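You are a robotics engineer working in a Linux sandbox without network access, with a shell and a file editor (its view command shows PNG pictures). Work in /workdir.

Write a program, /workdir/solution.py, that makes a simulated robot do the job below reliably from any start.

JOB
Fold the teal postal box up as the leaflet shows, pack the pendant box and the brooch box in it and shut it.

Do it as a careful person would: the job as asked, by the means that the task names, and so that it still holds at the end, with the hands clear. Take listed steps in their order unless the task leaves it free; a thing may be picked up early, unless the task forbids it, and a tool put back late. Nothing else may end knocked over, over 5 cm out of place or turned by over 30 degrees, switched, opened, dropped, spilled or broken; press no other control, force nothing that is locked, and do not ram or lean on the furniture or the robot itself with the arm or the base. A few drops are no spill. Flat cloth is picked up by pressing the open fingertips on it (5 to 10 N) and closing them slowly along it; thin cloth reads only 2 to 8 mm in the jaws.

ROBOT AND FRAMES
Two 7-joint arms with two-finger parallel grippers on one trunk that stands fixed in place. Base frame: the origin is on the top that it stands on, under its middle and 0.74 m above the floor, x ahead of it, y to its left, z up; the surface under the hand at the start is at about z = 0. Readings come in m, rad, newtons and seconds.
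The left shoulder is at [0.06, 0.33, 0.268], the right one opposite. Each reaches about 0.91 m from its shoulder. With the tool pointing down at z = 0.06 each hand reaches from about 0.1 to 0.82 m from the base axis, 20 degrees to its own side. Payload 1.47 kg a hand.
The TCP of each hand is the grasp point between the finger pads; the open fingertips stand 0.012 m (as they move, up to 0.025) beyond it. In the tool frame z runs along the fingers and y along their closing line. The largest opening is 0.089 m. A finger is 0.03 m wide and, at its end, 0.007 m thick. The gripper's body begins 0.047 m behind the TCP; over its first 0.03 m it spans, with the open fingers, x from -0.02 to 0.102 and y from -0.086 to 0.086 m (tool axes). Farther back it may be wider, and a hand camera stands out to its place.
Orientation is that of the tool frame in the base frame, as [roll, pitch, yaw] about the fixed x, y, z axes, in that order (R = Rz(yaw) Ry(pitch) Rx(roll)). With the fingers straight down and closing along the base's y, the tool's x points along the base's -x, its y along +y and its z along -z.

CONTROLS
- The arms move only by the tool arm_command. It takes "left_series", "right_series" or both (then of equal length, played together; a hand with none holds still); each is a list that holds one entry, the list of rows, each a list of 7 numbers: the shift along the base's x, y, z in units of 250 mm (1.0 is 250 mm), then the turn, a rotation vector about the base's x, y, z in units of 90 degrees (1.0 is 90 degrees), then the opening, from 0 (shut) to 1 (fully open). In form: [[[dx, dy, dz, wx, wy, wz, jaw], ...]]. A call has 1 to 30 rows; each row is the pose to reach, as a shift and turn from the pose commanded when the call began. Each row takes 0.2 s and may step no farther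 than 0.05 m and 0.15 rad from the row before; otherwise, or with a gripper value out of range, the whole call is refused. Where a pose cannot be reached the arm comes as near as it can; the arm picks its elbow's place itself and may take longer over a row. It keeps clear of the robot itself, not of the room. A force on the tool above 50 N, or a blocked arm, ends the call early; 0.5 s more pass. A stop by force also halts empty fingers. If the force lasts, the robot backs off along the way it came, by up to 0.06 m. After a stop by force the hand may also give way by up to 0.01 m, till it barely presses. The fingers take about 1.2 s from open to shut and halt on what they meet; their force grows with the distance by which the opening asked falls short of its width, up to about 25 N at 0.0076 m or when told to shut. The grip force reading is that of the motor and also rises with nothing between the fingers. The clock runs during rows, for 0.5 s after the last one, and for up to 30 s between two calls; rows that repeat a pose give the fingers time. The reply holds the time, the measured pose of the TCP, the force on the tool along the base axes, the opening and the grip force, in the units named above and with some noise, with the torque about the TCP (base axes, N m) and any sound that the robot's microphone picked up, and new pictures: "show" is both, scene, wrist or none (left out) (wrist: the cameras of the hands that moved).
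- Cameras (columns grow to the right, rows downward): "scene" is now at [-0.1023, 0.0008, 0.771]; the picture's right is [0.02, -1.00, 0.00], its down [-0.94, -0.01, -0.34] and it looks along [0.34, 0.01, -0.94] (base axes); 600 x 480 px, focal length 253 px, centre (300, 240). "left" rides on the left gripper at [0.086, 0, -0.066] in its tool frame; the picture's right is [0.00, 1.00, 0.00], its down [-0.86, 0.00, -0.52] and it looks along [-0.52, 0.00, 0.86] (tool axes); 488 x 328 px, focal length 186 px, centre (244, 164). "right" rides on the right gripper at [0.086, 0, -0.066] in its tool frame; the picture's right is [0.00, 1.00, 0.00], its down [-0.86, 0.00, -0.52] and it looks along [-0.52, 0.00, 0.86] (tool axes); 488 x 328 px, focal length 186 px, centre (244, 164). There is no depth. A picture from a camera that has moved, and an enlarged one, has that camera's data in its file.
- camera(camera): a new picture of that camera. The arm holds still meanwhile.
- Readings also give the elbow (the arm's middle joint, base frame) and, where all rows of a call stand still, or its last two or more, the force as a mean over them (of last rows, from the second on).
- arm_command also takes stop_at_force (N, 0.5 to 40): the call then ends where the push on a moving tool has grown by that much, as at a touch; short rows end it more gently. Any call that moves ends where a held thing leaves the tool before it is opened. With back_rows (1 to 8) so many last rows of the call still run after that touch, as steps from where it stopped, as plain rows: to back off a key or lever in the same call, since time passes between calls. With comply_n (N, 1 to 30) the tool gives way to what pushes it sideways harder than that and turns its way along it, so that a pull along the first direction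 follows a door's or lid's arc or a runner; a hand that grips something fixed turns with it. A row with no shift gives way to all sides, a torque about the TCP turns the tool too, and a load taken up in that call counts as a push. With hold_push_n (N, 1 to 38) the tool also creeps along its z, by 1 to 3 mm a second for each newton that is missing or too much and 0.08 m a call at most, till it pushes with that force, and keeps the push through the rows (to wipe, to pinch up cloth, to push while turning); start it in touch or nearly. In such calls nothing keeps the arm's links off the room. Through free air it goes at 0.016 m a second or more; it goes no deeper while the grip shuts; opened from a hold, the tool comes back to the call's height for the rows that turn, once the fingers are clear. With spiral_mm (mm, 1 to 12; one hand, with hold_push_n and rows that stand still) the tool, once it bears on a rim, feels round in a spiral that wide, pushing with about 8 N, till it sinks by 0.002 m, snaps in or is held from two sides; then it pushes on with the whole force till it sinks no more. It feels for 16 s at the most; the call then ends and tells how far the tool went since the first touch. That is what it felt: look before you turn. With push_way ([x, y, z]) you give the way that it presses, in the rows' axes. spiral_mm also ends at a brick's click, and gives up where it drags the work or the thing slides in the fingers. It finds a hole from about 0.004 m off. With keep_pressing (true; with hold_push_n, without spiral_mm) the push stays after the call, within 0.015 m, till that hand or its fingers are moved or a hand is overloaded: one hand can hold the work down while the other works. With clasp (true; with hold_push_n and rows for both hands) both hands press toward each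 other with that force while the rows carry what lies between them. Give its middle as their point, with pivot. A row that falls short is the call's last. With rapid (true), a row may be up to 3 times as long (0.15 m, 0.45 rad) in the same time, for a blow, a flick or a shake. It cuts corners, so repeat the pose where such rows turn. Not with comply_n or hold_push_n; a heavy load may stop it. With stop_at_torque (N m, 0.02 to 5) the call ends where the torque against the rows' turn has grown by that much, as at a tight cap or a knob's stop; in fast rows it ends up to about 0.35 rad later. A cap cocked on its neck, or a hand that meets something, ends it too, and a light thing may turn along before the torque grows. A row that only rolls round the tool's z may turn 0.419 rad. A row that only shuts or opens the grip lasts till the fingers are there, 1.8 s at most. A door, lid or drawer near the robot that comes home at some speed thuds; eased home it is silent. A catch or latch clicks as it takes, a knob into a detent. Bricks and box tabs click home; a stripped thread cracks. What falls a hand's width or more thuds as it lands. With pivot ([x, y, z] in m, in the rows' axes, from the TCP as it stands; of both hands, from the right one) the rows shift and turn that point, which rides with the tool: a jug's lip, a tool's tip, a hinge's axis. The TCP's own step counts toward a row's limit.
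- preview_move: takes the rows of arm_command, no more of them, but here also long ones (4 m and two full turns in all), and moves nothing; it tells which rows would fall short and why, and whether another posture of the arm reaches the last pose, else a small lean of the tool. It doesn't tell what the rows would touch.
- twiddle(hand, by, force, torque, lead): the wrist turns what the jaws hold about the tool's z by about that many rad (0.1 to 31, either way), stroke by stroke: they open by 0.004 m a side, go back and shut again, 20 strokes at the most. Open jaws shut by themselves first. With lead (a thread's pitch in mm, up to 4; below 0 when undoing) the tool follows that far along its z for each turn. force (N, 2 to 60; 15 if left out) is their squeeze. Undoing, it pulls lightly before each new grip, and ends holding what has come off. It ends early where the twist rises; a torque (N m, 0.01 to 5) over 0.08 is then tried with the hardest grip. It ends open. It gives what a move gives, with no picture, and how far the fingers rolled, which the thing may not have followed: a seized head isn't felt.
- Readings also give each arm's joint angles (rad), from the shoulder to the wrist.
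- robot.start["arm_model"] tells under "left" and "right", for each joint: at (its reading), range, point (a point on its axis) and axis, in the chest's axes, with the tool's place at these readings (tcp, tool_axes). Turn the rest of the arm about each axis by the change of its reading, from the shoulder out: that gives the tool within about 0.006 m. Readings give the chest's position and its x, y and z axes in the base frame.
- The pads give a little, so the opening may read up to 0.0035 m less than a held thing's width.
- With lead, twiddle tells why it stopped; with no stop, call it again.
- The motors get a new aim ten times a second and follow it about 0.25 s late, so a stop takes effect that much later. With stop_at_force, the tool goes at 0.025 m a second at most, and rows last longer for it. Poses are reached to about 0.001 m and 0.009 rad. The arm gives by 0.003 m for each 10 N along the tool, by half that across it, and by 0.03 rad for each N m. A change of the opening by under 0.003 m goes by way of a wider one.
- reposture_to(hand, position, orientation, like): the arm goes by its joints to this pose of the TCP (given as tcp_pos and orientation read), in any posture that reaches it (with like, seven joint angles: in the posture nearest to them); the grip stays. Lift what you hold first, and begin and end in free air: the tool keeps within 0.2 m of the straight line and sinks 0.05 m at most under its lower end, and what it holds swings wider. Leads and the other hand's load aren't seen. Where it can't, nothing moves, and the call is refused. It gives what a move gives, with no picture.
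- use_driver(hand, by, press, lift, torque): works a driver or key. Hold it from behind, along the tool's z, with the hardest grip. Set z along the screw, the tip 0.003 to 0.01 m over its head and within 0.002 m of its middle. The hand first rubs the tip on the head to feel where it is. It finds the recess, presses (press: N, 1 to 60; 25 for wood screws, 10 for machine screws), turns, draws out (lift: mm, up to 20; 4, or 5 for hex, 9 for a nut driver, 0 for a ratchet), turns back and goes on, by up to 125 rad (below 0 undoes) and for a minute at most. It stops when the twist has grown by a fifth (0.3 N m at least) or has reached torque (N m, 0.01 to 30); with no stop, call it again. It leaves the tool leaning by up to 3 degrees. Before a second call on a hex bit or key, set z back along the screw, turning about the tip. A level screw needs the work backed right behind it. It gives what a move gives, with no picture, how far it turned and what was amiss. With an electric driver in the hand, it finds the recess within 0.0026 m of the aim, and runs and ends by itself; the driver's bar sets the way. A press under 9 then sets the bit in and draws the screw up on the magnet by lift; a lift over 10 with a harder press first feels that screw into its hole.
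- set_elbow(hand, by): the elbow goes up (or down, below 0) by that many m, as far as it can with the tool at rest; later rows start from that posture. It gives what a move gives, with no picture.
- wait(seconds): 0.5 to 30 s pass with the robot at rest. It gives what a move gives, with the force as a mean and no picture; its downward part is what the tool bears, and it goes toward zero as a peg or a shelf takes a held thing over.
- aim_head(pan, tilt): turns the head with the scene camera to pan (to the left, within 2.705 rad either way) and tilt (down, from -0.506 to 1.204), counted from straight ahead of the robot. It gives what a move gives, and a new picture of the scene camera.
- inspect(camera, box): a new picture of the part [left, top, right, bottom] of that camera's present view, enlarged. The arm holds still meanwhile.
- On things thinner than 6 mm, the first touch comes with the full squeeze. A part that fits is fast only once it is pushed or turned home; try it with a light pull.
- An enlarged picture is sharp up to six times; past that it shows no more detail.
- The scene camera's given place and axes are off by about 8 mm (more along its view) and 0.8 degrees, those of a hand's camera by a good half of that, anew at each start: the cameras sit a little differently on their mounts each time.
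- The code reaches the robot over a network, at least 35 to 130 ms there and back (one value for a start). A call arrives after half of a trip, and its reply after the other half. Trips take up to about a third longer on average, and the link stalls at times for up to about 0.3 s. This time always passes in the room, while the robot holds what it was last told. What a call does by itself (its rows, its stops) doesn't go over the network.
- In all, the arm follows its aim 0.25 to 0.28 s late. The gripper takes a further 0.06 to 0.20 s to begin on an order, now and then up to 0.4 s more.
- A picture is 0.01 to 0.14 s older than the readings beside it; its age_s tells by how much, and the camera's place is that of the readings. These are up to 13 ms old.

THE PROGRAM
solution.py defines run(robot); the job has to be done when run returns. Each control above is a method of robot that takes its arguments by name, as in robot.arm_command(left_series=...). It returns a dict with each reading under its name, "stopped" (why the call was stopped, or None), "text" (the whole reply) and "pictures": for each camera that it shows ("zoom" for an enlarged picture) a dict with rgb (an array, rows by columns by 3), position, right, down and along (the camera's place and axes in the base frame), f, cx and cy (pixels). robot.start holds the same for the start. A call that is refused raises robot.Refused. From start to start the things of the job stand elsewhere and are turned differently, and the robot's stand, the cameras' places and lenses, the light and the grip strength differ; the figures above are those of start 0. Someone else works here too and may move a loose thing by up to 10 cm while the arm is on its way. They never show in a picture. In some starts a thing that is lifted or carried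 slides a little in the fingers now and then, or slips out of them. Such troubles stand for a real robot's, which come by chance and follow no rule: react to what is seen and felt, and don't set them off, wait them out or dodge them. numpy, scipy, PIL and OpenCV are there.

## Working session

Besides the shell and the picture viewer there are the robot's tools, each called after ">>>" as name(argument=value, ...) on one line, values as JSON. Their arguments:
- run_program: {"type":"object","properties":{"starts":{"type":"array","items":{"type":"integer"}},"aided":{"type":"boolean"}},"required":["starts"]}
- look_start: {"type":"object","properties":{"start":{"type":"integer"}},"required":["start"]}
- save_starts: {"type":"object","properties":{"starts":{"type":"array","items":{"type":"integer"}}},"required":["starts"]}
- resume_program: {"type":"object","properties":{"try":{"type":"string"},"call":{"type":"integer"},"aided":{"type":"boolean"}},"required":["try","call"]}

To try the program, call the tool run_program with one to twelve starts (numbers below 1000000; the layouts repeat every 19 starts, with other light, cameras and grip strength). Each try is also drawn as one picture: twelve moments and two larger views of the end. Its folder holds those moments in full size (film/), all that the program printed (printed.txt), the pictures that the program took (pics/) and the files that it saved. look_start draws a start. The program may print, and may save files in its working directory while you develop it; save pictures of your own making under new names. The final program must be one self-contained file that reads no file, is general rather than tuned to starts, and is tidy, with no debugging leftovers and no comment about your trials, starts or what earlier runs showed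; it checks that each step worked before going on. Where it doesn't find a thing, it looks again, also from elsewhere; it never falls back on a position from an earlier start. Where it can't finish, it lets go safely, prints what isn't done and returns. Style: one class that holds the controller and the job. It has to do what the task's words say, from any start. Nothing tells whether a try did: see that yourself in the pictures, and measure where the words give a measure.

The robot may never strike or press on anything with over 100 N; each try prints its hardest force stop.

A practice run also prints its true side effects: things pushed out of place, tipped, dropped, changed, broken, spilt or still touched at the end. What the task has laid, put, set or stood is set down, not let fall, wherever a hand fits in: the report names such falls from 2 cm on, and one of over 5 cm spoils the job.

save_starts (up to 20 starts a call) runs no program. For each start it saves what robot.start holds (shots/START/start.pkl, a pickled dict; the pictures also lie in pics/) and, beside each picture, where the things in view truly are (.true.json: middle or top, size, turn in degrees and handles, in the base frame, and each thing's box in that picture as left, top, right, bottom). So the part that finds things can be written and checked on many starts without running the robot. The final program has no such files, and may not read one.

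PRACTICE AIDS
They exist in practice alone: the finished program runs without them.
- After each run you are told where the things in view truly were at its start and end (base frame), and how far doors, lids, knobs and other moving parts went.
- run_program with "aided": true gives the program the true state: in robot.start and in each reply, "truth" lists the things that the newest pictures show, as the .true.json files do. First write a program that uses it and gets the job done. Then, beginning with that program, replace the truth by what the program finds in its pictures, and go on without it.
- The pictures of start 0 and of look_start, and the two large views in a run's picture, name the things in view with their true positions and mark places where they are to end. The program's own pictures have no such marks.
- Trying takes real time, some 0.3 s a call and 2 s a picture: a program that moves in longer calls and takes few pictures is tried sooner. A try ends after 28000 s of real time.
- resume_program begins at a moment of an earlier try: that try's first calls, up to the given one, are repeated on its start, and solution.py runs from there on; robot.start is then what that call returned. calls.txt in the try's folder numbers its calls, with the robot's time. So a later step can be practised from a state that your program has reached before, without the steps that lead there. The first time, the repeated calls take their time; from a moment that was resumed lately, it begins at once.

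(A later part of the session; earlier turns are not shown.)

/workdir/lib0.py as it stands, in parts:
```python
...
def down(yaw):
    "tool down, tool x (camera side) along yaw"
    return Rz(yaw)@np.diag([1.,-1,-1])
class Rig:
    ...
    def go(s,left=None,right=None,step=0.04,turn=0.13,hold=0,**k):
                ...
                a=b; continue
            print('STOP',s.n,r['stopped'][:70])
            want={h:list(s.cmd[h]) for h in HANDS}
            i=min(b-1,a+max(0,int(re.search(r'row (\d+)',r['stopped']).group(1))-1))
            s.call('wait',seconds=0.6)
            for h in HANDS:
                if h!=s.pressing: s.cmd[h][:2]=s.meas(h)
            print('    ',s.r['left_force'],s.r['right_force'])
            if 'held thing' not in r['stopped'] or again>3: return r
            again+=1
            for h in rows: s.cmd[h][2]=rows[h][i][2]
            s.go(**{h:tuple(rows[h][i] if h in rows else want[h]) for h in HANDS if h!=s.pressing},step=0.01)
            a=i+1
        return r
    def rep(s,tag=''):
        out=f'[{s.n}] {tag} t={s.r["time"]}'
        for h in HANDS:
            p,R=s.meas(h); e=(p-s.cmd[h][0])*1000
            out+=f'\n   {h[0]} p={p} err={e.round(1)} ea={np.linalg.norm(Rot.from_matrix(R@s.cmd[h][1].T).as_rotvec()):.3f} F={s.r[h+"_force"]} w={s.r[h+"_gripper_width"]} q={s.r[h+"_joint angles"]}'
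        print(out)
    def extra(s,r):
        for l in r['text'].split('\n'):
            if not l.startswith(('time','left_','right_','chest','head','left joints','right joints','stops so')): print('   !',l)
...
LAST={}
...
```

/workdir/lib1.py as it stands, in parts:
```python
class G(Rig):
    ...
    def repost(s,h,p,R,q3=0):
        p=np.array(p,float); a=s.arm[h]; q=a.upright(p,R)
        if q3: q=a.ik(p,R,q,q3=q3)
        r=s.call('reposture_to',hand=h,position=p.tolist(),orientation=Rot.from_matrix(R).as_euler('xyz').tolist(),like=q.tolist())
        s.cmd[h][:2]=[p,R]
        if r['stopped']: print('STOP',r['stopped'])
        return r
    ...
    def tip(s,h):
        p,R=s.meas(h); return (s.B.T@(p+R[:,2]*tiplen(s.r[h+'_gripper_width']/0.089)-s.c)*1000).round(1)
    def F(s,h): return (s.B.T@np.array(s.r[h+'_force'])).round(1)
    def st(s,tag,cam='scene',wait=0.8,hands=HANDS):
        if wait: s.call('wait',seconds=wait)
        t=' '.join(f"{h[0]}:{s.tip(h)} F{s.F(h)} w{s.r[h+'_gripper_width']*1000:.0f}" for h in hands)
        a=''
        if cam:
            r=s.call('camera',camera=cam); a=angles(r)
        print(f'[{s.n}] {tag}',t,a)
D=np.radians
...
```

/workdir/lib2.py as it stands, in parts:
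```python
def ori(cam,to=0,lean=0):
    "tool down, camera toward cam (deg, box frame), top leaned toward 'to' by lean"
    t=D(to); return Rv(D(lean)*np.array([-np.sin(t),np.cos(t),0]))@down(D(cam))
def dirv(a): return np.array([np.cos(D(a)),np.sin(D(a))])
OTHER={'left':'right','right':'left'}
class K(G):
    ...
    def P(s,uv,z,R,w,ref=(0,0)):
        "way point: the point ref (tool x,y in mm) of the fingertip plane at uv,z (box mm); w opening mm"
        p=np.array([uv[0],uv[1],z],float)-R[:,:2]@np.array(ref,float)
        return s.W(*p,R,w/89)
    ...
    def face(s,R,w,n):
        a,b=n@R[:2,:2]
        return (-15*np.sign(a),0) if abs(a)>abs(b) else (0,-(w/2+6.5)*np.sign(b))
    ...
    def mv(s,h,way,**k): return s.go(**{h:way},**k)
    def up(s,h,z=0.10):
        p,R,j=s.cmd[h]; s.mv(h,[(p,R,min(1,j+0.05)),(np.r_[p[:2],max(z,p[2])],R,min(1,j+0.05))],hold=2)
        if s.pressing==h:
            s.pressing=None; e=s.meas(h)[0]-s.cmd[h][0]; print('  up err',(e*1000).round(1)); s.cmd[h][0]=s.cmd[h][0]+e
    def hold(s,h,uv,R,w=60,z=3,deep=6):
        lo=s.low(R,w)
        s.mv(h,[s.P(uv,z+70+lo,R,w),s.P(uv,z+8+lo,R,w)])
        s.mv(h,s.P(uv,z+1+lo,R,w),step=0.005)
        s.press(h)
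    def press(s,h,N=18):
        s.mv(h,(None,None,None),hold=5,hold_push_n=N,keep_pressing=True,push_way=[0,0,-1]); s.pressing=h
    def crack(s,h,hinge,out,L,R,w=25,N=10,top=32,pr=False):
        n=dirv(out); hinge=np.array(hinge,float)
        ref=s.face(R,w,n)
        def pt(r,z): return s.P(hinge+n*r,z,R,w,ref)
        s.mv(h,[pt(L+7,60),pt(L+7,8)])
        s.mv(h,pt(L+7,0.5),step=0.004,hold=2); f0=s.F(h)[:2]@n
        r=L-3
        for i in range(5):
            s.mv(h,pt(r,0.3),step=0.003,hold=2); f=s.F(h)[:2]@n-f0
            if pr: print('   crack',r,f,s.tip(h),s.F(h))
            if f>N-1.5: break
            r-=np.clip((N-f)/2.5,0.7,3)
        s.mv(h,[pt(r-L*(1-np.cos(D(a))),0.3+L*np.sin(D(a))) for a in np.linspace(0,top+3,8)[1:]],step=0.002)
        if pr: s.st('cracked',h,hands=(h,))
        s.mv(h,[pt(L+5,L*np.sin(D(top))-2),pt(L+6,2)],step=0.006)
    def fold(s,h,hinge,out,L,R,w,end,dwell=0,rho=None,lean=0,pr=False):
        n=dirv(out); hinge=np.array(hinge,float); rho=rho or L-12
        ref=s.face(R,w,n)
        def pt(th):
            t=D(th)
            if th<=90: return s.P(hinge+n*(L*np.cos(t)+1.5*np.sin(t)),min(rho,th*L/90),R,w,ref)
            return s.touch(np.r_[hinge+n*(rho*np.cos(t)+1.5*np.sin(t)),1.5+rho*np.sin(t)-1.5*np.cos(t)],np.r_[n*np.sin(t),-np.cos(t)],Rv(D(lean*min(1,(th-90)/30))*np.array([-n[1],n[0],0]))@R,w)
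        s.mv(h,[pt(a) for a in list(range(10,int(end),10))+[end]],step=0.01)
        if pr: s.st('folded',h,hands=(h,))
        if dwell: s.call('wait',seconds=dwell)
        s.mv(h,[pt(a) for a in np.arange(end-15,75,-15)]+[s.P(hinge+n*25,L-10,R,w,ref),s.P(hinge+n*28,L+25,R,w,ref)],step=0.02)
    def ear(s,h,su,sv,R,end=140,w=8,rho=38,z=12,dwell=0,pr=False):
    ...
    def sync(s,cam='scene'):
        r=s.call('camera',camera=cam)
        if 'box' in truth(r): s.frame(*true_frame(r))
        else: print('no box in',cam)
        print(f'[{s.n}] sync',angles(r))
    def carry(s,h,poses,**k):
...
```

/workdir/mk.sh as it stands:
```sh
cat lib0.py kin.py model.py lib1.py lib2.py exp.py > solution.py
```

>>> resume_program(try="019_start18", call=163, aided=true)

```text
start 18: the program ran to its end; ended at 358 s after 80 calls; force stops 0; side effects: none; picture: runs/020_start18/film.png
truly, at the start (base frame, m): teal postal box middle [0.188, -0.045, 0.002], turned 101.0 degrees; pendant box middle [0.24, -0.261, 0.009], turned -153.0 degrees; teal postal box inside top [0.186, -0.045, 0.003], turned 101.0 degrees; brooch box middle [0.301, 0.28, 0.009], turned 22.0 degrees; teal postal box left front ear middle [0.297, -0.135, 0.002], turned to -0.0 degrees (shut 90.0, open 0.0); teal postal box inner wall middle [0.324, -0.018, 0.002], turned to -0.0 degrees (shut 90.0, open 0.0); teal postal box right front ear middle [0.255, 0.079, 0.002], turned to -0.0 degrees (shut 90.0, open 0.0); teal postal box wall top middle [0.299, -0.023, 0.002], turned to -0.0 degrees (shut 90.0, open 0.0); teal postal box front wall middle [0.273, -0.028, 0.002], turned to -0.0 degrees (shut 90.0, open 0.0); teal postal box left side middle [0.209, -0.152,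 0.002], turned to 0.0 degrees (shut 90.0, open 0.0); teal postal box right side middle [0.167, 0.062, 0.002], turned to 0.0 degrees (shut 90.0, open 0.0); teal postal box left back ear middle [0.125, -0.169, 0.002], turned to 0.0 degrees (shut 90.0, open 0.0); teal postal box back wall middle [0.103, -0.062, 0.002], turned to -0.0 degrees (shut 90.0, open 0.0); teal postal box right back ear middle [0.082, 0.045, 0.002], turned to 0.0 degrees (shut 90.0, open 0.0)
truly, at the end (base frame, m): teal postal box middle [0.205, -0.015, 0.002], turned 79.0 degrees; pendant box middle [0.24, -0.261, 0.009], turned -153.0 degrees; teal postal box inside top [0.204, -0.014, 0.003], turned 79.0 degrees; brooch box middle [0.301, 0.28, 0.009], turned 22.0 degrees; teal postal box right side middle [0.223, 0.074, 0.024], turned to 80.0 degrees (shut 90.0, open 0.0); teal postal box right front ear middle [0.282, 0.034, 0.029], turned to 80.9 degrees (shut 90.0, open 0.0); teal postal box right back ear middle [0.154, 0.063, 0.028], turned to 79.9 degrees (shut 90.0, open 0.0); teal postal box inner wall middle [0.295, -0.032, 0.043], turned to 52.4 degrees (shut 90.0, open 0.0); teal postal box front wall middle [0.289, -0.031, 0.011], turned to 23.7 degrees (shut 90.0, open 0.0); teal postal box wall top middle [0.309, -0.035, 0.023], turned to 56.8 degrees (shut 90.0, open 0.0); teal postal box back wall middle [0.12, 0.002, 0.002], turned to 0.0 degrees (shut 90.0, open 0.0); teal postal box left front ear middle [0.26, -0.089, 0.027], turned to 74.3 degrees (shut 90.0, open 0.0); teal postal box left back ear middle [0.126, -0.065, 0.027], turned to 72.4 degrees (shut 90.0, open 0.0); teal postal box left side middle [0.188, -0.102, 0.024], turned to 82.7 degrees (shut 90.0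, open 0.0); teal postal box right lid wing middle [0.057, 0.116, 0.002], turned to 0.2 degrees (shut 90.0, open 0.0); teal postal box lid middle [0.04, 0.018, 0.002], turned to -0.0 degrees (shut 90.0, open 0.0)
truly, parts that move: teal postal box left front ear turns from 90 (shut) to 0 (open) degrees: -0 at the start, -0 to 99 on the way, 74.3 at the end; teal postal box inner wall turns from 90 (shut) to 0 (open) degrees: -0 at the start, -0 to 91.1 on the way, 52.4 at the end; teal postal box right front ear turns from 90 (shut) to 0 (open) degrees: -0 at the start, -0 to 100 on the way, 80.9 at the end; teal postal box wall top turns from 90 (shut) to 0 (open) degrees: -0 at the start, -0 to 97.7 on the way, 56.8 at the end; teal postal box front wall turns from 90 (shut) to 0 (open) degrees: -0 at the start, -0 to 89.4 on the way, 23.7 at the end; teal postal box left side turns from 90 (shut) to 0 (open) degrees: 0 at the start, 0 to 90.9 on the way, 82.7 at the end; teal postal box right side turns from 90 (shut) to 0 (open) degrees: 0 at the start, 0 to 90.9 on the way, 80 at the end; teal postal box left back ear turns from 90 (shut) to 0 (open) degrees: 0 at the start, 0 to 72.9 on the way, 72.4 at the end
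1 (left hand): the arm was blocked (hand on the robot's
     [1.1, 0.6, 1.4] [-0.5, -1.1, -0.3]
   crack 21.5 -1.5 [ 153.7 -139.1  120.2] [-1.2  0.1 -0.3]
STOP 19 stopped in row 2 (left hand): the arm was blocked (hand on the robot's
     [0.4, -1.0, 0.8] [0.1, 0.2, -0.5]
[22] cracked r:[ 153.6 -139.1  120.2] F[-0.5 -0.1 -0.4] w25  | 228 -8 2 y72 t0
STOP 23 stopped in row 1 (left hand): the arm was blocked (hand on the robot's
     [0.5, -0.2, 0.2] [0.6, -0.3, 0.2]
STOP 25 stopped in row 1 (left hand): the arm was blocked (hand on the robot's
     [1.8, -0.7, -0.3] [0.7, -0.1, -0.1]
[28] folded r:[ 153.4 -139.7  120.2] F[-0.1  1.3 -0.1] w25  | 228 -8 2 y72 t0
STOP 29 stopped in row 1 (left hand): the arm was blocked (hand on the robot's
     [1.6, -0.1, 0.0] [-0.3, 0.9, -1.0]
[32] wing l:[-26.5 159.6  61.3] F[ 0.1 -0.8  0.1] w59 r:[ 153.3 -141.5  122. ] F[-0.6  1.2  0.1] w25  | 228 -8 2 y72 t0
  up err [16.4  8.3 55. ]
   crack 33.5 0.49999999999999994 [-32.1 162.2 109. ] [-0.7 -0.4 -0.3]
   crack 30.5 -1.2 [-28.5 162.3 108.7] [1.  0.  0.5]
   crack 27.5 -0.6000000000000001 [-25.5 162.9 108.9] [0.4 0.  0.8]
   crack 24.5 0.10000000000000003 [-22.4 162.4 108.6] [-0.3  0.4  0. ]
   crack 21.5 0.39999999999999997 [-18.7 162.2 108.4] [-0.6  0.4 -1.1]
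[47] cracked l:[ -9.6 162.8 130. ] F[ 0.4  0.7 -0.1] w25 fw=24, lfe=74 | 206 -13 2 y79 t0
[51] folded l:[ 52.  163.  117.1] F[ 1.   0.2 -0.1] w25  | 206 -13 2 y79 t0
[54] wing l:[-26.9 163.1 169.4] F[ 0.4 -0.3  0. ] w25 r:[108.  -78.7  -0.1] F[2.4 0.9 5.2] w62  | 206 -13 2 y79 t0
  up err [259.3 -15.5 -11.3]
   crack 34 1.9 [  3.  179.  179.1] [-1.   0.5 -0.6]
   crack 31.0 0.9999999999999999 [  3.6 176.  179.2] [-0.4 -0.4 -0.1]
   crack 28.0 1.5 [  4.1 173.  180.2] [ 0.2  0.1 -1.3]
   crack 25.0 1.0999999999999999 [  3.8 169.9 179. ] [ 0.1 -0.3 -0.8]
   crack 22.0 1.8 [  2.9 167.8 179.1] [ 0.7  0.4 -0.4]
[70] cracked l:[  3.7 157.8 200.9] F[ 0.6 -0.  -0.1] w25  | 206 -13 2 y79 t0
[74] folded l:[  2.8  91.6 191. ] F[0.5 0.8 0.1] w25  | 206 -13 2 y79 t0
[78] flap l:[  3.1 172.3 243.3] F[-0.4  0.3  0.2] w25 r:[71.3 25.6  6.8] F[ 3.9  3.5 17.4] w63  | 206 -13 2 y79 t0
  up err [135.4  29.1 -13.8]
[80] sync  | 205 -15 2 y79 t0
[80]  t=357.9
   l p=[0.0622 0.0452 0.2678] err=[ 91.2 -30.2 180.9] ea=1.142 F=[-0.1, 0.9, -0.9] w=0.0253 q=[1.157, -0.606, 0.386, 2.414, 0.099, 1.414, -0.878]
   r p=[0.2327 0.0635 0.0862] err=[0. 0. 0.] ea=0.121 F=[0.0, -0.3, 0.1] w=0.0648 q=[-0.291, 1.581, 1.662, 2.091, -1.115, 1.534, 2.093]
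```

```bash
cd /workdir && tail -3 runs/019_start18/calls.txt | cut -c1-150; head -12 runs/020_start18/printed.txt | cut -c1-200; diff <(head -163 runs/019_start18/calls.txt | cut -c1-120) <(head -163 runs/020_start18/calls.txt| cut -c1-120) | head -40
```

```text
161 246.7 s arm_command
162 249.2 s arm_command
163 249.3 s camera
[1] sync fw=38, iw=52, lbe=72, lfe=76, ls=82, rbe=80, rfe=81, rs=80, wt=57 | 228 -8 2 y72 t0
STOP 5 stopped in row 1 (left hand): the arm was blocked (arm near the robot'
     [0.3, -0.4, -0.2] [-0.3, -0.7, 0.8]
STOP 7 stopped in row 1 (left hand): the arm was blocked (arm near the robot'
     [-0.4, 0.4, 0.5] [-0.2, 0.4, 0.5]
STOP 9 stopped in row 1 (left hand): the arm was blocked (arm near the robot'
     [-0.7, 0.1, 0.6] [0.3, 0.6, -0.6]
   crack 33.5 0.39999999999999997 [ 153.7 -139.1  120.2] [ 0.7 -0.1 -0.6]
STOP 11 stopped in row 1 (left hand): the arm was blocked (arm near the robot'
     [0.8, -1.0, -0.8] [-0.1, -0.4, 0.5]
   crack 30.5 -0.7 [ 153.7 -139.1  120.2] [-0.4 -0.   0.5]
STOP 13 stopped in row 1 (left hand): the arm was blocked (hand on the robot's
130,163c130,163
< 130 206.0 s arm_command
< 131 209.2 s arm_command
< 132 209.3 s camera
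< 133 210.5 s arm_command
< 134 211.7 s wait
< 135 212.8 s arm_command
< 136 213.9 s wait
< 137 214.7 s arm_command
< 138 215.7 s arm_command
< 139 215.8 s camera
< 140 217.4 s arm_command
< 141 220.2 s arm_command
< 142 221.5 s wait
< 143 221.6 s camera
< 144 223.0 s arm_command
< 145 224.6 s arm_command
< 146 226.2 s arm_command
< 147 226.3 s camera
< 148 227.5 s arm_command
< 149 227.6 s camera
< 150 228.8 s arm_command
< 151 228.8 s camera
< 152 230.0 s arm_command
< 153 230.1 s camera
< 154 231.3 s arm_command
< 155 231.4 s camera
< 156 233.6 s arm_command
< 157 236.1 s arm_command
< 158 241.5 s arm_command
< 159 243.3 s arm_command
< 160 245.1 s arm_command
< 161 246.7 s arm_command
< 162 249.2 s arm_command
< 163 249.3 s camera
---
> 130 205.9 s arm_command
> 131 208.9 s arm_command
> 132 209.0 s camera
> 133 209.8 s arm_command
```

```bash
cd /workdir && python3 - <<'EOF'
s=open('lib0.py').read()
s=s.replace("if 'held thing' not in r['stopped'] or again>3: return r","if 'held thing' not in r['stopped'] or again>3: raise RuntimeError(r['stopped'])")
open('lib0.py','w').write(s)
s=open('lib2.py').read()
s=s.replace("print('  up err',(e*1000).round(1)); ","")
s=s.replace("if pr: print('   crack',r,f,s.tip(h),s.F(h))","if pr>1: print('   crack',r,f,s.tip(h),s.F(h))")
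s+='''    def curl(s,h):
        R=ori(270); w=25
        def chain(th,al,rho):
            p=np.array([0,1.5])+45.2*dirv(th)+6.5*dirv(th+al/2)+rho*dirv(th+al)+1.5*dirv(th+al-90)
            return -64-p[0],p[1]
        def pt(v,z,R=R): return s.P((0,v),z,R,w,(-15,0))
        s.mv(h,[pt(-166,60),pt(-166,8)]); s.mv(h,pt(-166,0),step=0.004,hold=1)
        s.mv(h,pt(-155.5,-0.5),step=0.003,hold=1)
        way=[]
        for th in (4,8,12,16,20,25,30):
            v,z=chain(th,2*th,43); way.append(pt(v+3.5,z-0.7-max(0,th-10)*0.5,ori(270,270,max(0,th-12)*0.8)))
        s.mv(h,way,step=0.003)
        R=ori(270,270,20)
        s.mv(h,[pt(-85,66,R),pt(-50,68,R),pt(-36,62,R)],step=0.006)
        s.mv(h,[pt(-50,72,R),pt(-90,72,R),pt(-150,70,R),pt(-165,90,R)],step=0.015)
    def roll(s,h,cam):
        def J(d,z,lam,w): return s.P((0,-64-d),z,ori(cam,270,lam),w,(0,(w/2)*np.sign(ori(cam)[:2,1]@dirv(270))))
        s.mv(h,[J(100,60,40,42),J(80,36,40,42)])
        s.mv(h,[J(30,36,40,42),J(12,36,40,42),J(7,36,40,42),J(3.5,36,40,42),J(3.5,30,38,42),J(3.5,24,35,42),J(2.5,26,26,42),J(2,26,18,38),J(2,25,9,34),J(2,24,0,30),J(2,18,0,30),J(2,12,0,30),J(2,6,0,30)],step=0.009,turn=0.085)
    def lock(s,h,cam):
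        R=ori(cam)
        s.mv(h,[s.P((0,-57),6,R,18),s.P((0,-60),7,R,0)],step=0.002,hold=4); print('lock w',s.r[h+'_gripper_width'])
        s.mv(h,s.P((0,-60.5),7,R,30),hold=1)
        s.mv(h,[s.P((0,-60.5),56,R,30),s.P((0,-53),56,R,4)],hold=2)
        s.mv(h,s.P((0,-53),44,R,4),step=0.003,hold=2); s.extra(s.r)
        s.mv(h,s.P((0,-53),60,R,35))
'''
open('lib2.py','w').write(s)
EOF
cat > exp.py <<'EOF'
def run(robot):
    g=K(robot); g.sync('right')
    g.go(left=(g.cmd['left'][0]+[0,0.03,0.08],None,None),right=(g.cmd['right'][0]+[0,-0.03,0.08],None,None))
    g.repost('left',*g.P((150,0),100,ori(0),25)[:2]); g.repost('right',*g.P((-50,0),100,ori(180),60)[:2])
    for h,su in (('left',1),('right',-1)):
        o=OTHER[h]; out=90-90*su
        g.hold(o,(-50*su,0),ori(out+180,out+180,8))
        g.crack(h,(86.5*su,0),out,44.5,ori(out))
        g.fold(h,(86.5*su,0),out,44.5,ori(out),25,142,dwell=8)
        g.up(o)
        if su==1: g.go(left=g.P((80,0),90,ori(0),25),right=g.P((-140,0),90,ori(180),25))
    for h,su in (('right',-1),('left',1)):
        o=OTHER[h]; out=90-90*su
        g.hold(o,(-50*su,0),ori(out+180,out+180,10))
        for sv in (-1,1): g.ear(h,su,sv,ori(out))
        g.up(o)
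        if su==-1: g.go(left=g.P((130,0),90,ori(0),8),right=g.P((-80,0),90,ori(180),25))
    g.sync('left')
    h,o='right','left'
    g.go(left=g.P((100,25),120,ori(60),36),right=g.P((-100,-120),120,ori(230),25))
    g.go(left=g.P((0,25),100,ori(90),36),right=g.P((0,-181),100,ori(270),25))
    g.hold(o,(0,25),ori(90,90,25),w=36)
    g.curl(h); g.sync(o); g.roll(h,0); g.up(o,0.06); g.lock(h,0); g.sync(o)
    g.mv(h,[g.P((0,-60.5),56,ori(0),35),g.P((0,-60.5),20,ori(0),35)]); g.mv(h,g.P((0,-60.5),20,ori(0),0),hold=3)
    g.mv(o,(np.array([0.25,0.22,0.16]),down(D(150)),25/89))
    g.carry(h,[(0.33,-0.04,103),(0.33,-0.06,50),(0.30,-0.08,0)])
    g.mv(h,g.P((0,-60.5),20,ori(0),35),hold=1); g.up(h,0.12)
    g.mv(o,g.P((-80,170),100,ori(180),25)); g.mv(h,g.P((100,170),100,ori(0),25)); g.sync('right')
    for h,su,end in (('right',1,165),('left',-1,175)):
        o=OTHER[h]; out=90-90*su
        g.hold(o,(-40*su,172),ori(out+180,out+180,12))
        g.crack(h,(82*su,181),out,36.5,ori(out),pr=True)
        g.fold(h,(82*su,181),out,36.5,ori(out),25,end,dwell=0,lean=10,pr=True)
        g.st('wing',h,hands=())
        g.up(o)
        if su==1: g.go(right=g.P((70,172),90,ori(0),25),left=g.P((-140,181),90,ori(180),25))
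    g.go(right=g.P((40,60),110,ori(-40),25),left=g.P((-60,240),110,ori(140),25))
    g.go(right=g.P((0,120),100,ori(-85),25),left=g.P((0,286),100,ori(90),25))
    h,o='left','right'
    g.hold(o,(0,145),ori(-90,-90,22))
    g.crack(h,(0,227),90,37,ori(90),pr=True)
    g.fold(h,(0,227),90,37,ori(90),25,178,dwell=10,lean=20,pr=True)
    g.up(o); g.sync(h); g.rep()
EOF
sh mk.sh
```

```text
(no output)
```

>>> resume_program(try="009_start18", call=6, aided=true)

```text
start 18: the program ran to its end; ended at 301 s after 148 calls; force stops 0; side effects: none; picture: runs/021_start18/film.png
truly, at the start (base frame, m): teal postal box middle [0.188, -0.045, 0.002], turned 101.0 degrees; pendant box middle [0.24, -0.261, 0.009], turned -153.0 degrees; teal postal box inside top [0.186, -0.045, 0.003], turned 101.0 degrees; brooch box middle [0.301, 0.28, 0.009], turned 22.0 degrees; teal postal box left front ear middle [0.297, -0.135, 0.002], turned to -0.0 degrees (shut 90.0, open 0.0); teal postal box inner wall middle [0.324, -0.018, 0.002], turned to -0.0 degrees (shut 90.0, open 0.0); teal postal box right front ear middle [0.255, 0.079, 0.002], turned to -0.0 degrees (shut 90.0, open 0.0); teal postal box wall top middle [0.299, -0.023, 0.002], turned to -0.0 degrees (shut 90.0, open 0.0); teal postal box front wall middle [0.273, -0.028, 0.002], turned to -0.0 degrees (shut 90.0, open 0.0); teal postal box left side middle [0.209, -0.152, 0.002], turned to 0.0 degrees (shut 90.0, open 0.0); teal postal box right side middle [0.167, 0.062, 0.002], turned to 0.0 degrees (shut 90.0, open 0.0); teal postal box left back ear middle [0.125, -0.169, 0.002], turned to 0.0 degrees (shut 90.0, open 0.0); teal postal box back wall middle [0.103, -0.062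, 0.002], turned to -0.0 degrees (shut 90.0, open 0.0); teal postal box right back ear middle [0.082, 0.045, 0.002], turned to 0.0 degrees (shut 90.0, open 0.0)
truly, at the end (base frame, m): teal postal box middle [0.278, -0.132, 0.002], turned 74.0 degrees; pendant box middle [0.237, -0.273, 0.009], turned -150.0 degrees; teal postal box inside top [0.276, -0.132, 0.003], turned 74.0 degrees; brooch box middle [0.301, 0.28, 0.009], turned 22.0 degrees; teal postal box back wall middle [0.194, -0.109, 0.002], turned to 0.0 degrees (shut 90.0, open 0.0); teal postal box lid middle [0.116, -0.087, 0.002], turned to 0.0 degrees (shut 90.0, open 0.0); teal postal box left back ear middle [0.192, -0.185, 0.032], turned to 72.3 degrees (shut 90.0, open 0.0); teal postal box right lid wing middle [0.14, 0.008, 0.002], turned to 0.2 degrees (shut 90.0, open 0.0); teal postal box right back ear middle [0.224, -0.005, 0.004], turned to 0.6 degrees (shut 90.0, open 0.0); teal postal box left lid wing middle [0.087, -0.182, 0.002], turned to 0.3 degrees (shut 90.0, open 0.0); teal postal box lid flap middle [0.042, -0.067, 0.002], turned to 0.0 degrees (shut 90.0, open 0.0); teal postal box left side middle [0.252, -0.225, 0.022], turned to 65.3 degrees (shut 90.0, open 0.0); teal postal box right side middle [0.307, -0.027, 0.004], turned to 5.3 degrees (shut 90.0, open 0.0); teal postal box front wall middle [0.361, -0.156, 0.002], turned to 0.2 degrees (shut 90.0, open 0.0); teal postal box right front ear middle [0.393, -0.052, 0.004], turned to -0.0 degrees (shut 90.0, open 0.0); teal postal box inner wall middle [0.411, -0.17, 0.002], turned to -0.0 degrees (shut 90.0, open 0.0)
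truly, parts that move: teal postal box left front ear turns from 90 (shut) to 0 (open) degrees: -0 at the start, -5.2 to 142.6 on the way, 55.8 at the end; teal postal box inner wall turns from 90 (shut) to 0 (open) degrees: -0 at the start, -0 to -0 on the way, -0 at the end; teal postal box right front ear turns from 90 (shut) to 0 (open) degrees: -0 at the start, -0 to -0 on the way, -0 at the end; teal postal box wall top turns from 90 (shut) to 0 (open) degrees: -0 at the start, -0 to -0 on the way, -0 at the end; teal postal box front wall turns from 90 (shut) to 0 (open) degrees: -0 at the start, -0 to 0.5 on the way, 0.2 at the end; teal postal box left side turns from 90 (shut) to 0 (open) degrees: 0 at the start, 0 to 136.9 on the way, 65.3 at the end; teal postal box right side turns from 90 (shut) to 0 (open) degrees: 0 at the start, 0 to 5.3 on the way, 5.3 at the end; teal postal box left back ear turns from 90 (shut) to 0 (open) degrees: 0 at the start, -5.1 to 138.6 on the way, 72.3 at the end
[1] sync  | 290 -21 2 y102 t0
[51] sync lbe=73, lfe=72, ls=78, rs=5 | 292 -21 2 y103 t0
[64] sync  | 292 -21 2 y103 t0
lock w 0.0298
[73] sync ls=81 | 262 -21 2 y98 t0
[82] sync lfe=56 | 291 -138 2 y74 t0
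[95] cracked r:[122.2  -5.7 121. ] F[-0.1 -0.  -0.5] w25  | 291 -138 2 y74 t0
[99] folded r:[ 72.7  -5.5 125. ] F[-0.5 -0.  -0.8] w25  | 291 -138 2 y74 t0
[102] wing   | 291 -138 2 y74 t0
[117] cracked l:[177.2 145.5  41. ] F[-0.7  0.9  0.6] w25 ls=65 | 291 -138 2 y74 t0
[121] folded l:[198.4 146.   40.6] F[-0.2  0.4  0.7] w25  | 291 -138 2 y74 t0
[124] wing   | 291 -138 2 y74 t0
[140] cracked l:[320.  203.5  79.4] F[-0.7 -0.4 -0.1] w25  | 277 -132 2 y74 t0
[144] folded l:[318.1 183.3  80.4] F[ 0.  -1.6 -0.6] w25  | 277 -132 2 y74 t0
[148] sync  | 278 -132 2 y74 t0
[148]  t=301.2
   l p=[0.1883 0.2159 0.1086] err=[156.8 279.   21.7] ea=1.299 F=[1.2, 0.5, 0.1] w=0.025 q=[1.328, -1.114, -0.237, 3.159, -0.569, 1.251, 3.065]
   r p=[ 0.1623 -0.098   0.0798] err=[0. 0. 0.] ea=1.567 F=[0.3, -0.3, -0.6] w=0.0639 q=[0.424, -0.391, 0.508, 2.852, 0.696, 0.932, 2.227]
```

```bash
cd /workdir && cp exp.py exp_all.py && cat > exp.py <<'EOF'
def run(robot):
    g=K(robot); g.sync('right')
    g.go(left=(g.cmd['left'][0]+[0,0.03,0.08],None,None),right=(g.cmd['right'][0]+[0,-0.03,0.08],None,None))
    g.repost('left',*g.P((150,0),100,ori(0),25)[:2]); g.repost('right',*g.P((-50,0),100,ori(180),60)[:2])
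    h,o='left','right'; R=ori(0); w=25
    g.hold(o,(-50,0),ori(180,180,8)); g.st('held',None)
    def pt(r,z): return g.P((86.5+r,0),z,R,w,(-15,0))
    def rep(t): print('  ',t,g.tip(h),g.F(h),'|',g.tip(o),g.F(o))
    for i,(N,z0,d) in enumerate(((18,0.3,3),(18,-1,5),(28,-1,5),(28,-1,7),(28,-2.5,7))):
        if i==2: g.press(o,28)
        print(N,z0,d)
        g.mv(h,[pt(52,20),pt(52,8)]); g.mv(h,pt(52,z0),step=0.004,hold=2); rep('down')
        g.mv(h,pt(44.5-d,z0),step=0.003,hold=2); rep('in')
        g.mv(h,pt(44.5-d-0.2,4),step=0.002,hold=1); rep('z4')
        g.mv(h,pt(44.5-d-0.8,9),step=0.002,hold=1); rep('z9'); LAST.clear(); g.st('','left',0,())
        g.mv(h,[pt(44.5-d,2),pt(52,2)],step=0.004)
EOF
sh mk.sh
```

```text
(no output)
```

>>> resume_program(try="009_start18", call=6, aided=true)

```text
start 18: the program ran to its end; ended at 79 s after 44 calls; force stops 0; side effects: postal is still touched; picture: runs/022_start18/film.png
truly, at the start (base frame, m): teal postal box middle [0.188, -0.045, 0.002], turned 101.0 degrees; pendant box middle [0.24, -0.261, 0.009], turned -153.0 degrees; teal postal box inside top [0.186, -0.045, 0.003], turned 101.0 degrees; brooch box middle [0.301, 0.28, 0.009], turned 22.0 degrees; teal postal box left front ear middle [0.297, -0.135, 0.002], turned to -0.0 degrees (shut 90.0, open 0.0); teal postal box inner wall middle [0.324, -0.018, 0.002], turned to -0.0 degrees (shut 90.0, open 0.0); teal postal box right front ear middle [0.255, 0.079, 0.002], turned to -0.0 degrees (shut 90.0, open 0.0); teal postal box wall top middle [0.299, -0.023, 0.002], turned to -0.0 degrees (shut 90.0, open 0.0); teal postal box front wall middle [0.273, -0.028, 0.002], turned to -0.0 degrees (shut 90.0,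 open 0.0); teal postal box left side middle [0.209, -0.152, 0.002], turned to 0.0 degrees (shut 90.0, open 0.0); teal postal box right side middle [0.167, 0.062, 0.002], turned to 0.0 degrees (shut 90.0, open 0.0); teal postal box left back ear middle [0.125, -0.169, 0.002], turned to 0.0 degrees (shut 90.0, open 0.0); teal postal box back wall middle [0.103, -0.062, 0.002], turned to -0.0 degrees (shut 90.0, open 0.0); teal postal box right back ear middle [0.082, 0.045, 0.002], turned to 0.0 degrees (shut 90.0, open 0.0)
truly, at the end (base frame, m): teal postal box middle [0.291, -0.022, 0.002], turned 103.0 degrees; pendant box middle [0.24, -0.261, 0.009], turned -153.0 degrees; teal postal box inside top [0.289, -0.022, 0.003], turned 103.0 degrees; brooch box middle [0.301, 0.28, 0.009], turned 22.0 degrees; teal postal box right side middle [0.266, 0.085, 0.002], turned to 1.4 degrees (shut 90.0, open 0.0); teal postal box left side middle [0.315, -0.128, 0.002], turned to 0.5 degrees (shut 90.0, open 0.0); teal postal box right front ear middle [0.353, 0.105, 0.002], turned to -0.0 degrees (shut 90.0, open 0.0); teal postal box right back ear middle [0.182, 0.065, 0.002], turned to 0.6 degrees (shut 90.0, open 0.0); teal postal box front wall middle [0.375, -0.002, 0.002], turned to 0.0 degrees (shut 90.0, open 0.0); teal postal box back wall middle [0.206, -0.041, 0.002], turned to 0.2 degrees (shut 90.0, open 0.0); teal postal box left back ear middle [0.232, -0.147, 0.002], turned to 0.6 degrees (shut 90.0, open 0.0); teal postal box left front ear middle [0.402, -0.107, 0.002], turned to 0.0 degrees (shut 90.0, open 0.0); teal postal box wall top middle [0.4, 0.004, 0.002], turned to -0.0 degrees (shut 90.0, open 0.0); teal postal box inner wall middle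 [0.425, 0.01, 0.002], turned to -0.0 degrees (shut 90.0, open 0.0); teal postal box lid middle [0.127, -0.06, 0.002], turned to -0.1 degrees (shut 90.0, open 0.0); teal postal box left lid wing middle [0.147, -0.157, 0.002], turned to 0.3 degrees (shut 90.0, open 0.0)
truly, parts that move: teal postal box left front ear turns from 90 (shut) to 0 (open) degrees: -0 at the start, -0 to -0 on the way, 0 at the end; teal postal box inner wall turns from 90 (shut) to 0 (open) degrees: -0 at the start, -0 to -0 on the way, -0 at the end; teal postal box right front ear turns from 90 (shut) to 0 (open) degrees: -0 at the start, -0 to -0 on the way, -0 at the end; teal postal box wall top turns from 90 (shut) to 0 (open) degrees: -0 at the start, -0 to -0 on the way, -0 at the end; teal postal box front wall turns from 90 (shut) to 0 (open) degrees: -0 at the start, -0 to -0 on the way, 0 at the end; teal postal box left side turns from 90 (shut) to 0 (open) degrees: 0 at the start, 0 to 0.5 on the way, 0.5 at the end; teal postal box right side turns from 90 (shut) to 0 (open) degrees: 0 at the start, 0 to 8.5 on the way, 1.4 at the end; teal postal box left back ear turns from 90 (shut) to 0 (open) degrees: 0 at the start, 0 to 0.6 on the way, 0.6 at the end
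[1] sync  | 290 -21 2 y102 t0
[8] held l:[149.6  -0.4 112.6] F[-0.3  0.2 -0.9] w89 r:[-49.7   0.3   4.6] F[-1.9  3.7 17. ] w61 
18 0.3 3
   down [153.3  -0.1   0.4] [-0.4 -0.6 -0.3] | [-49.6   0.3   4.6] [-2.1  3.8 17.1]
   in [146.5   0.2   0.4] [ 7.3 -1.8  3.8] | [-49.7   0.2   4.6] [-1.9  4.9 18.5]
   z4 [146.3   0.5   1.9] [ 5.8 -1.  -0.3] | [-49.7   0.2   4.6] [-1.8  3.9 17.1]
   z9 [145.6   1.    6.3] [ 5.  -1.8 -1.4] | [-49.8   0.2   4.6] [-2.3  3.8 16.3]
[14]   rs=8 | 290 -21 2 y103 t0
18 -1 5
   down [153.6  -0.1   0.2] [0.5 1.1 4.6] | [-49.8  -0.5   4.4] [-3.1  4.7 18.3]
   in [146.2  -0.4   0.2] [11.7 -2.4 10.8] | [-49.9  -0.5   4.4] [-1.2  4.3 19.5]
   z4 [145.8   0.4   1.3] [ 7.7 -2.2 -1.1] | [-50.2  -0.5   4.4] [-2.7  2.8 18.7]
   z9 [145.1   1.3   5.7] [ 8.1 -3.3 -0.5] | [-50.5  -0.5   4.4] [-4.4  4.5 19.2]
[21]   rs=8 | 290 -21 2 y103 t0
28 -1 5
   down [153.2  -0.    0.4] [-0.5  2.   3.6] | [-50.5  -1.4   3.9] [-4.8  5.3 27.8]
   in [145.8   0.    0.3] [12.3 -0.4  7.9] | [-50.4  -1.5   3.9] [-4.8  6.  27.9]
   z4 [145.3   0.3   1.1] [ 9.9 -4.3 -0.3] | [-50.5  -1.5   3.9] [-4.9  5.8 27.4]
   z9 [145.3   0.5   6.4] [10.  -4.6 -1.1] | [-50.5  -1.5   3.9] [-5.3  5.5 28.9]
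[29]   rs=8 | 291 -21 2 y103 t0
28 -1 7
   down [153.4   0.1   0.1] [0.4 1.  5.5] | [-50.4  -1.2   3.9] [-4.   4.5 27.1]
   in [145.6   0.4   0.4] [16.4 -2.2 13.6] | [-50.4  -1.2   3.9] [-3.8  4.5 28.2]
   z4 [145.5   0.5   0.6] [10.5 -3.1 -0.2] | [-50.5  -1.2   3.9] [-5.   6.  28.3]
   z9 [145.    1.4   5.2] [12.2 -4.  -0.6] | [-50.7  -1.2   3.9] [-5.5  4.8 28.4]
[36]   rs=8 | 291 -22 2 y103 t0
28 -2.5 7
   down [152.9  -0.1   0.2] [2.2 3.3 8.9] | [-50.6  -1.3   3.9] [-5.2  3.6 27.4]
   in [145.5  -0.    0.3] [16.6 -2.3 14.2] | [-50.6  -1.3   3.9] [-5.4  4.  27.9]
   z4 [145.2   0.6   1.2] [10.8 -3.8 -0.6] | [-50.7  -1.3   4. ] [-6.3  4.9 27.8]
   z9 [144.8   1.    5.2] [11.4 -3.7 -0.7] | [-50.8  -1.3   4. ] [-6.   4.2 27.9]
[43]   rs=8 | 291 -22 2 y103 t0
```

```bash
cd /workdir && python3 - <<'EOF'
s=open('lib2.py').read()
a=s.index("    def crack("); b=s.index("    def fold(")
s=s[:a]+'''    def bite(s,h,pt,n,L,N):
        "press the finger sides on a flat edge; returns edge place and interference"
        s.mv(h,[pt(L+8,60),pt(L+8,8)])
        s.mv(h,pt(L+8,-0.5),step=0.004,hold=1); f0=s.F(h)[:2]@n; t0=s.tip(h)[:2]@n
        for r in (L-3,L-6,L-9):
            s.mv(h,pt(r,-0.5),step=0.003,hold=1)
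            if s.F(h)[:2]@n-f0>3: break
        else: raise RuntimeError('no edge')
        rc=L+8+s.tip(h)[:2]@n-t0; d=N/1.6
        s.mv(h,[pt(rc-d,-2.5),pt(rc-d,3.5)],step=0.002,hold=1); f=s.F(h)[:2]@n-f0
        print(f'   bite edge {rc-L:.1f} f {f:.1f} z {s.tip(h)[2]}')
        return rc-L,d+np.clip((N-f)/1.6,-2,3)
    def crack(s,h,hinge,out,L,R,w=25,N=12,top=32,pr=False):
        n=dirv(out); hinge=np.array(hinge,float)
        ref=s.face(R,w,n)
        def pt(r,z): return s.P(hinge+n*r,z,R,w,ref)
        e,d=s.bite(h,pt,n,L,N); dz=np.clip(3.5-s.tip(h)[2],-2,3)
        s.mv(h,[pt(L*np.cos(D(a))+e-d,dz+L*np.sin(D(a))) for a in np.linspace(7,top,6)],step=0.002)
        f=s.F(h)[:2]@n; print(f'   top f {f:.1f} z {s.tip(h)[2]}')
        if pr: s.st('cracked',h,hands=(h,))
        if f<3: raise RuntimeError('slipped')
        s.mv(h,[pt(L+5+e,L*np.sin(D(top))-2),pt(L+6+e,2)],step=0.006)
'''+s[b:]
s=s.replace("def press(s,h,N=18)","def press(s,h,N=28)")
s=s.replace("""        s.mv(h,[pt(-166,60),pt(-166,8)]); s.mv(h,pt(-166,0),step=0.004,hold=1)
        s.mv(h,pt(-155.5,-0.5),step=0.003,hold=1)
""","""        e,d=s.bite(h,lambda r,z:pt(-64-r,z),dirv(270),94.5,9); dz=np.clip(3.5-s.tip(h)[2],-2,3)
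""").replace("for th in (4,8,12,16,20,25,30):","for th in (3,6,9,12,16,20,25,30):").replace("pt(v+3.5,z-0.7-max(0,th-10)*0.5,","pt(v-e+d*np.interp(th,(10,25),(1,0.6)),z+dz-max(0,th-10)*0.5,")
s=s.replace("""        s.mv(h,way,step=0.003)
        R=ori(270,270,20)""","""        s.mv(h,way,step=0.003); print('   curl',s.F(h))
        if s.F(h)[1]>-1.2: raise RuntimeError('slipped')
        R=ori(270,270,20)""")
open('lib2.py','w').write(s)
EOF
cp exp_all.py exp.py; sh mk.sh
```

```text
(no output)
```

>>> resume_program(try="009_start18", call=6, aided=true)

```text
start 18: the program crashed; ended at 146 s after 63 calls; force stops 0; side effects: none; picture: runs/023_start18/film.png
truly, at the start (base frame, m): teal postal box middle [0.188, -0.045, 0.002], turned 101.0 degrees; pendant box middle [0.24, -0.261, 0.009], turned -153.0 degrees; teal postal box inside top [0.186, -0.045, 0.003], turned 101.0 degrees; brooch box middle [0.301, 0.28, 0.009], turned 22.0 degrees; teal postal box left front ear middle [0.297, -0.135, 0.002], turned to -0.0 degrees (shut 90.0, open 0.0); teal postal box inner wall middle [0.324, -0.018, 0.002], turned to -0.0 degrees (shut 90.0, open 0.0); teal postal box right front ear middle [0.255, 0.079, 0.002], turned to -0.0 degrees (shut 90.0, open 0.0); teal postal box wall top middle [0.299, -0.023, 0.002], turned to -0.0 degrees (shut 90.0, open 0.0); teal postal box front wall middle [0.273, -0.028, 0.002], turned to -0.0 degrees (shut 90.0, open 0.0); teal postal box left side middle [0.209, -0.152, 0.002], turned to 0.0 degrees (shut 90.0, open 0.0); teal postal box right side middle [0.167, 0.062, 0.002], turned to 0.0 degrees (shut 90.0, open 0.0); teal postal box left back ear middle [0.125, -0.169, 0.002],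 turned to 0.0 degrees (shut 90.0, open 0.0); teal postal box back wall middle [0.103, -0.062, 0.002], turned to -0.0 degrees (shut 90.0, open 0.0); teal postal box right back ear middle [0.082, 0.045, 0.002], turned to 0.0 degrees (shut 90.0, open 0.0)
truly, at the end (base frame, m): teal postal box middle [0.293, -0.021, 0.002], turned 102.0 degrees; pendant box middle [0.24, -0.261, 0.009], turned -153.0 degrees; teal postal box inside top [0.292, -0.022, 0.003], turned 102.0 degrees; brooch box middle [0.301, 0.28, 0.009], turned 22.0 degrees; teal postal box left front ear middle [0.375, -0.069, 0.029], turned to 72.1 degrees (shut 90.0, open 0.0); teal postal box right side middle [0.274, 0.068, 0.024], turned to 79.0 degrees (shut 90.0, open 0.0); teal postal box right back ear middle [0.211, 0.03, 0.028], turned to 69.0 degrees (shut 90.0, open 0.0); teal postal box wall top middle [0.403, 0.003, 0.002], turned to -0.0 degrees (shut 90.0, open 0.0); teal postal box inner wall middle [0.428, 0.008, 0.002], turned to -0.0 degrees (shut 90.0, open 0.0); teal postal box front wall middle [0.378, -0.003, 0.002], turned to 0.0 degrees (shut 90.0, open 0.0); teal postal box right front ear middle [0.347, 0.056, 0.029], turned to 72.1 degrees (shut 90.0, open 0.0); teal postal box left side middle [0.313, -0.11, 0.024], turned to 78.2 degrees (shut 90.0, open 0.0); teal postal box back wall middle [0.208, -0.04, 0.002], turned to 0.1 degrees (shut 90.0, open 0.0); teal postal box left back ear middle [0.24, -0.102, 0.028], turned to 70.0 degrees (shut 90.0, open 0.0); teal postal box right lid wing middle [0.105, 0.038, 0.002], turned to 0.2 degrees (shut 90.0, open 0.0); teal postal box lid middle [0.129, -0.057, 0.002], turned to -0.1 degrees (shut 90.0, open 0.0)
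truly, parts that move: teal postal box left front ear turns from 90 (shut) to 0 (open) degrees: -0 at the start, -5.9 to 142.7 on the way, 72.1 at the end; teal postal box inner wall turns from 90 (shut) to 0 (open) degrees: -0 at the start, -0 to -0 on the way, -0 at the end; teal postal box right front ear turns from 90 (shut) to 0 (open) degrees: -0 at the start, -7.4 to 143 on the way, 72.1 at the end; teal postal box wall top turns from 90 (shut) to 0 (open) degrees: -0 at the start, -0 to -0 on the way, -0 at the end; teal postal box front wall turns from 90 (shut) to 0 (open) degrees: -0 at the start, -0 to -0 on the way, 0 at the end; teal postal box left side turns from 90 (shut) to 0 (open) degrees: 0 at the start, 0 to 137.3 on the way, 78.2 at the end; teal postal box right side turns from 90 (shut) to 0 (open) degrees: 0 at the start, 0 to 138 on the way, 79 at the end; teal postal box left back ear turns from 90 (shut) to 0 (open) degrees: 0 at the start, -5.8 to 140.1 on the way, 70 at the end
[1] sync  | 290 -21 2 y102 t0
   bite edge 1.2 f 11.7 z 1.0
   top f 14.3 z 23.3
   bite edge 0.5 f 15.4 z 1.9
   top f 12.3 z 24.6
[53] sync lbe=70, lfe=72, ls=78, rbe=69, rfe=72, rs=79 | 293 -21 2 y102 t0
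Traceback (most recent call last):
  File "solution.py", line 305, in run
    g.curl(h); g.sync(o); g.roll(h,0); g.up(o,0.06); g.lock(h,0); g.sync(o)
    ~~~~~~^^^
  File "solution.py", line 263, in curl
    e,d=s.bite(h,lambda r,z:pt(-64-r,z),dirv(270),94.5,9); dz=np.clip(3.5-s.tip(h)[2],-2,3)
        ~~~~~~^^^^^^^^^^^^^^^^^^^^^^^^^^^^^^^^^^^^^^^^^^^
  File "solution.py", line 205, in bite
    else: raise RuntimeError('no edge')
          ^^^^^^^^^^^^^^^^^^^^^^^^^^^^^
RuntimeError: no edge
```

```bash
cd /workdir && ls runs/023_start18/film; tail -12 runs/023_start18/calls.txt; cp runs/023_start18/film/$(ls runs/023_start18/film | tail -1) pics/a.png
```

```text
00_22s.png
01_33s.png
02_39s.png
03_53s.png
04_65s.png
05_78s.png
06_86s.png
07_99s.png
08_113s.png
09_129s.png
10_135s.png
11_146s.png
58 132.4 s arm_command
59 132.5 s camera
60 135.4 s arm_command
61 136.4 s arm_command
62 137.5 s arm_command
63 138.5 s arm_command
64 140.1 s arm_command
65 141.4 s arm_command
66 142.8 s arm_command
67 144.4 s arm_command
68 145.4 s arm_command
69 146.4 s arm_command
```

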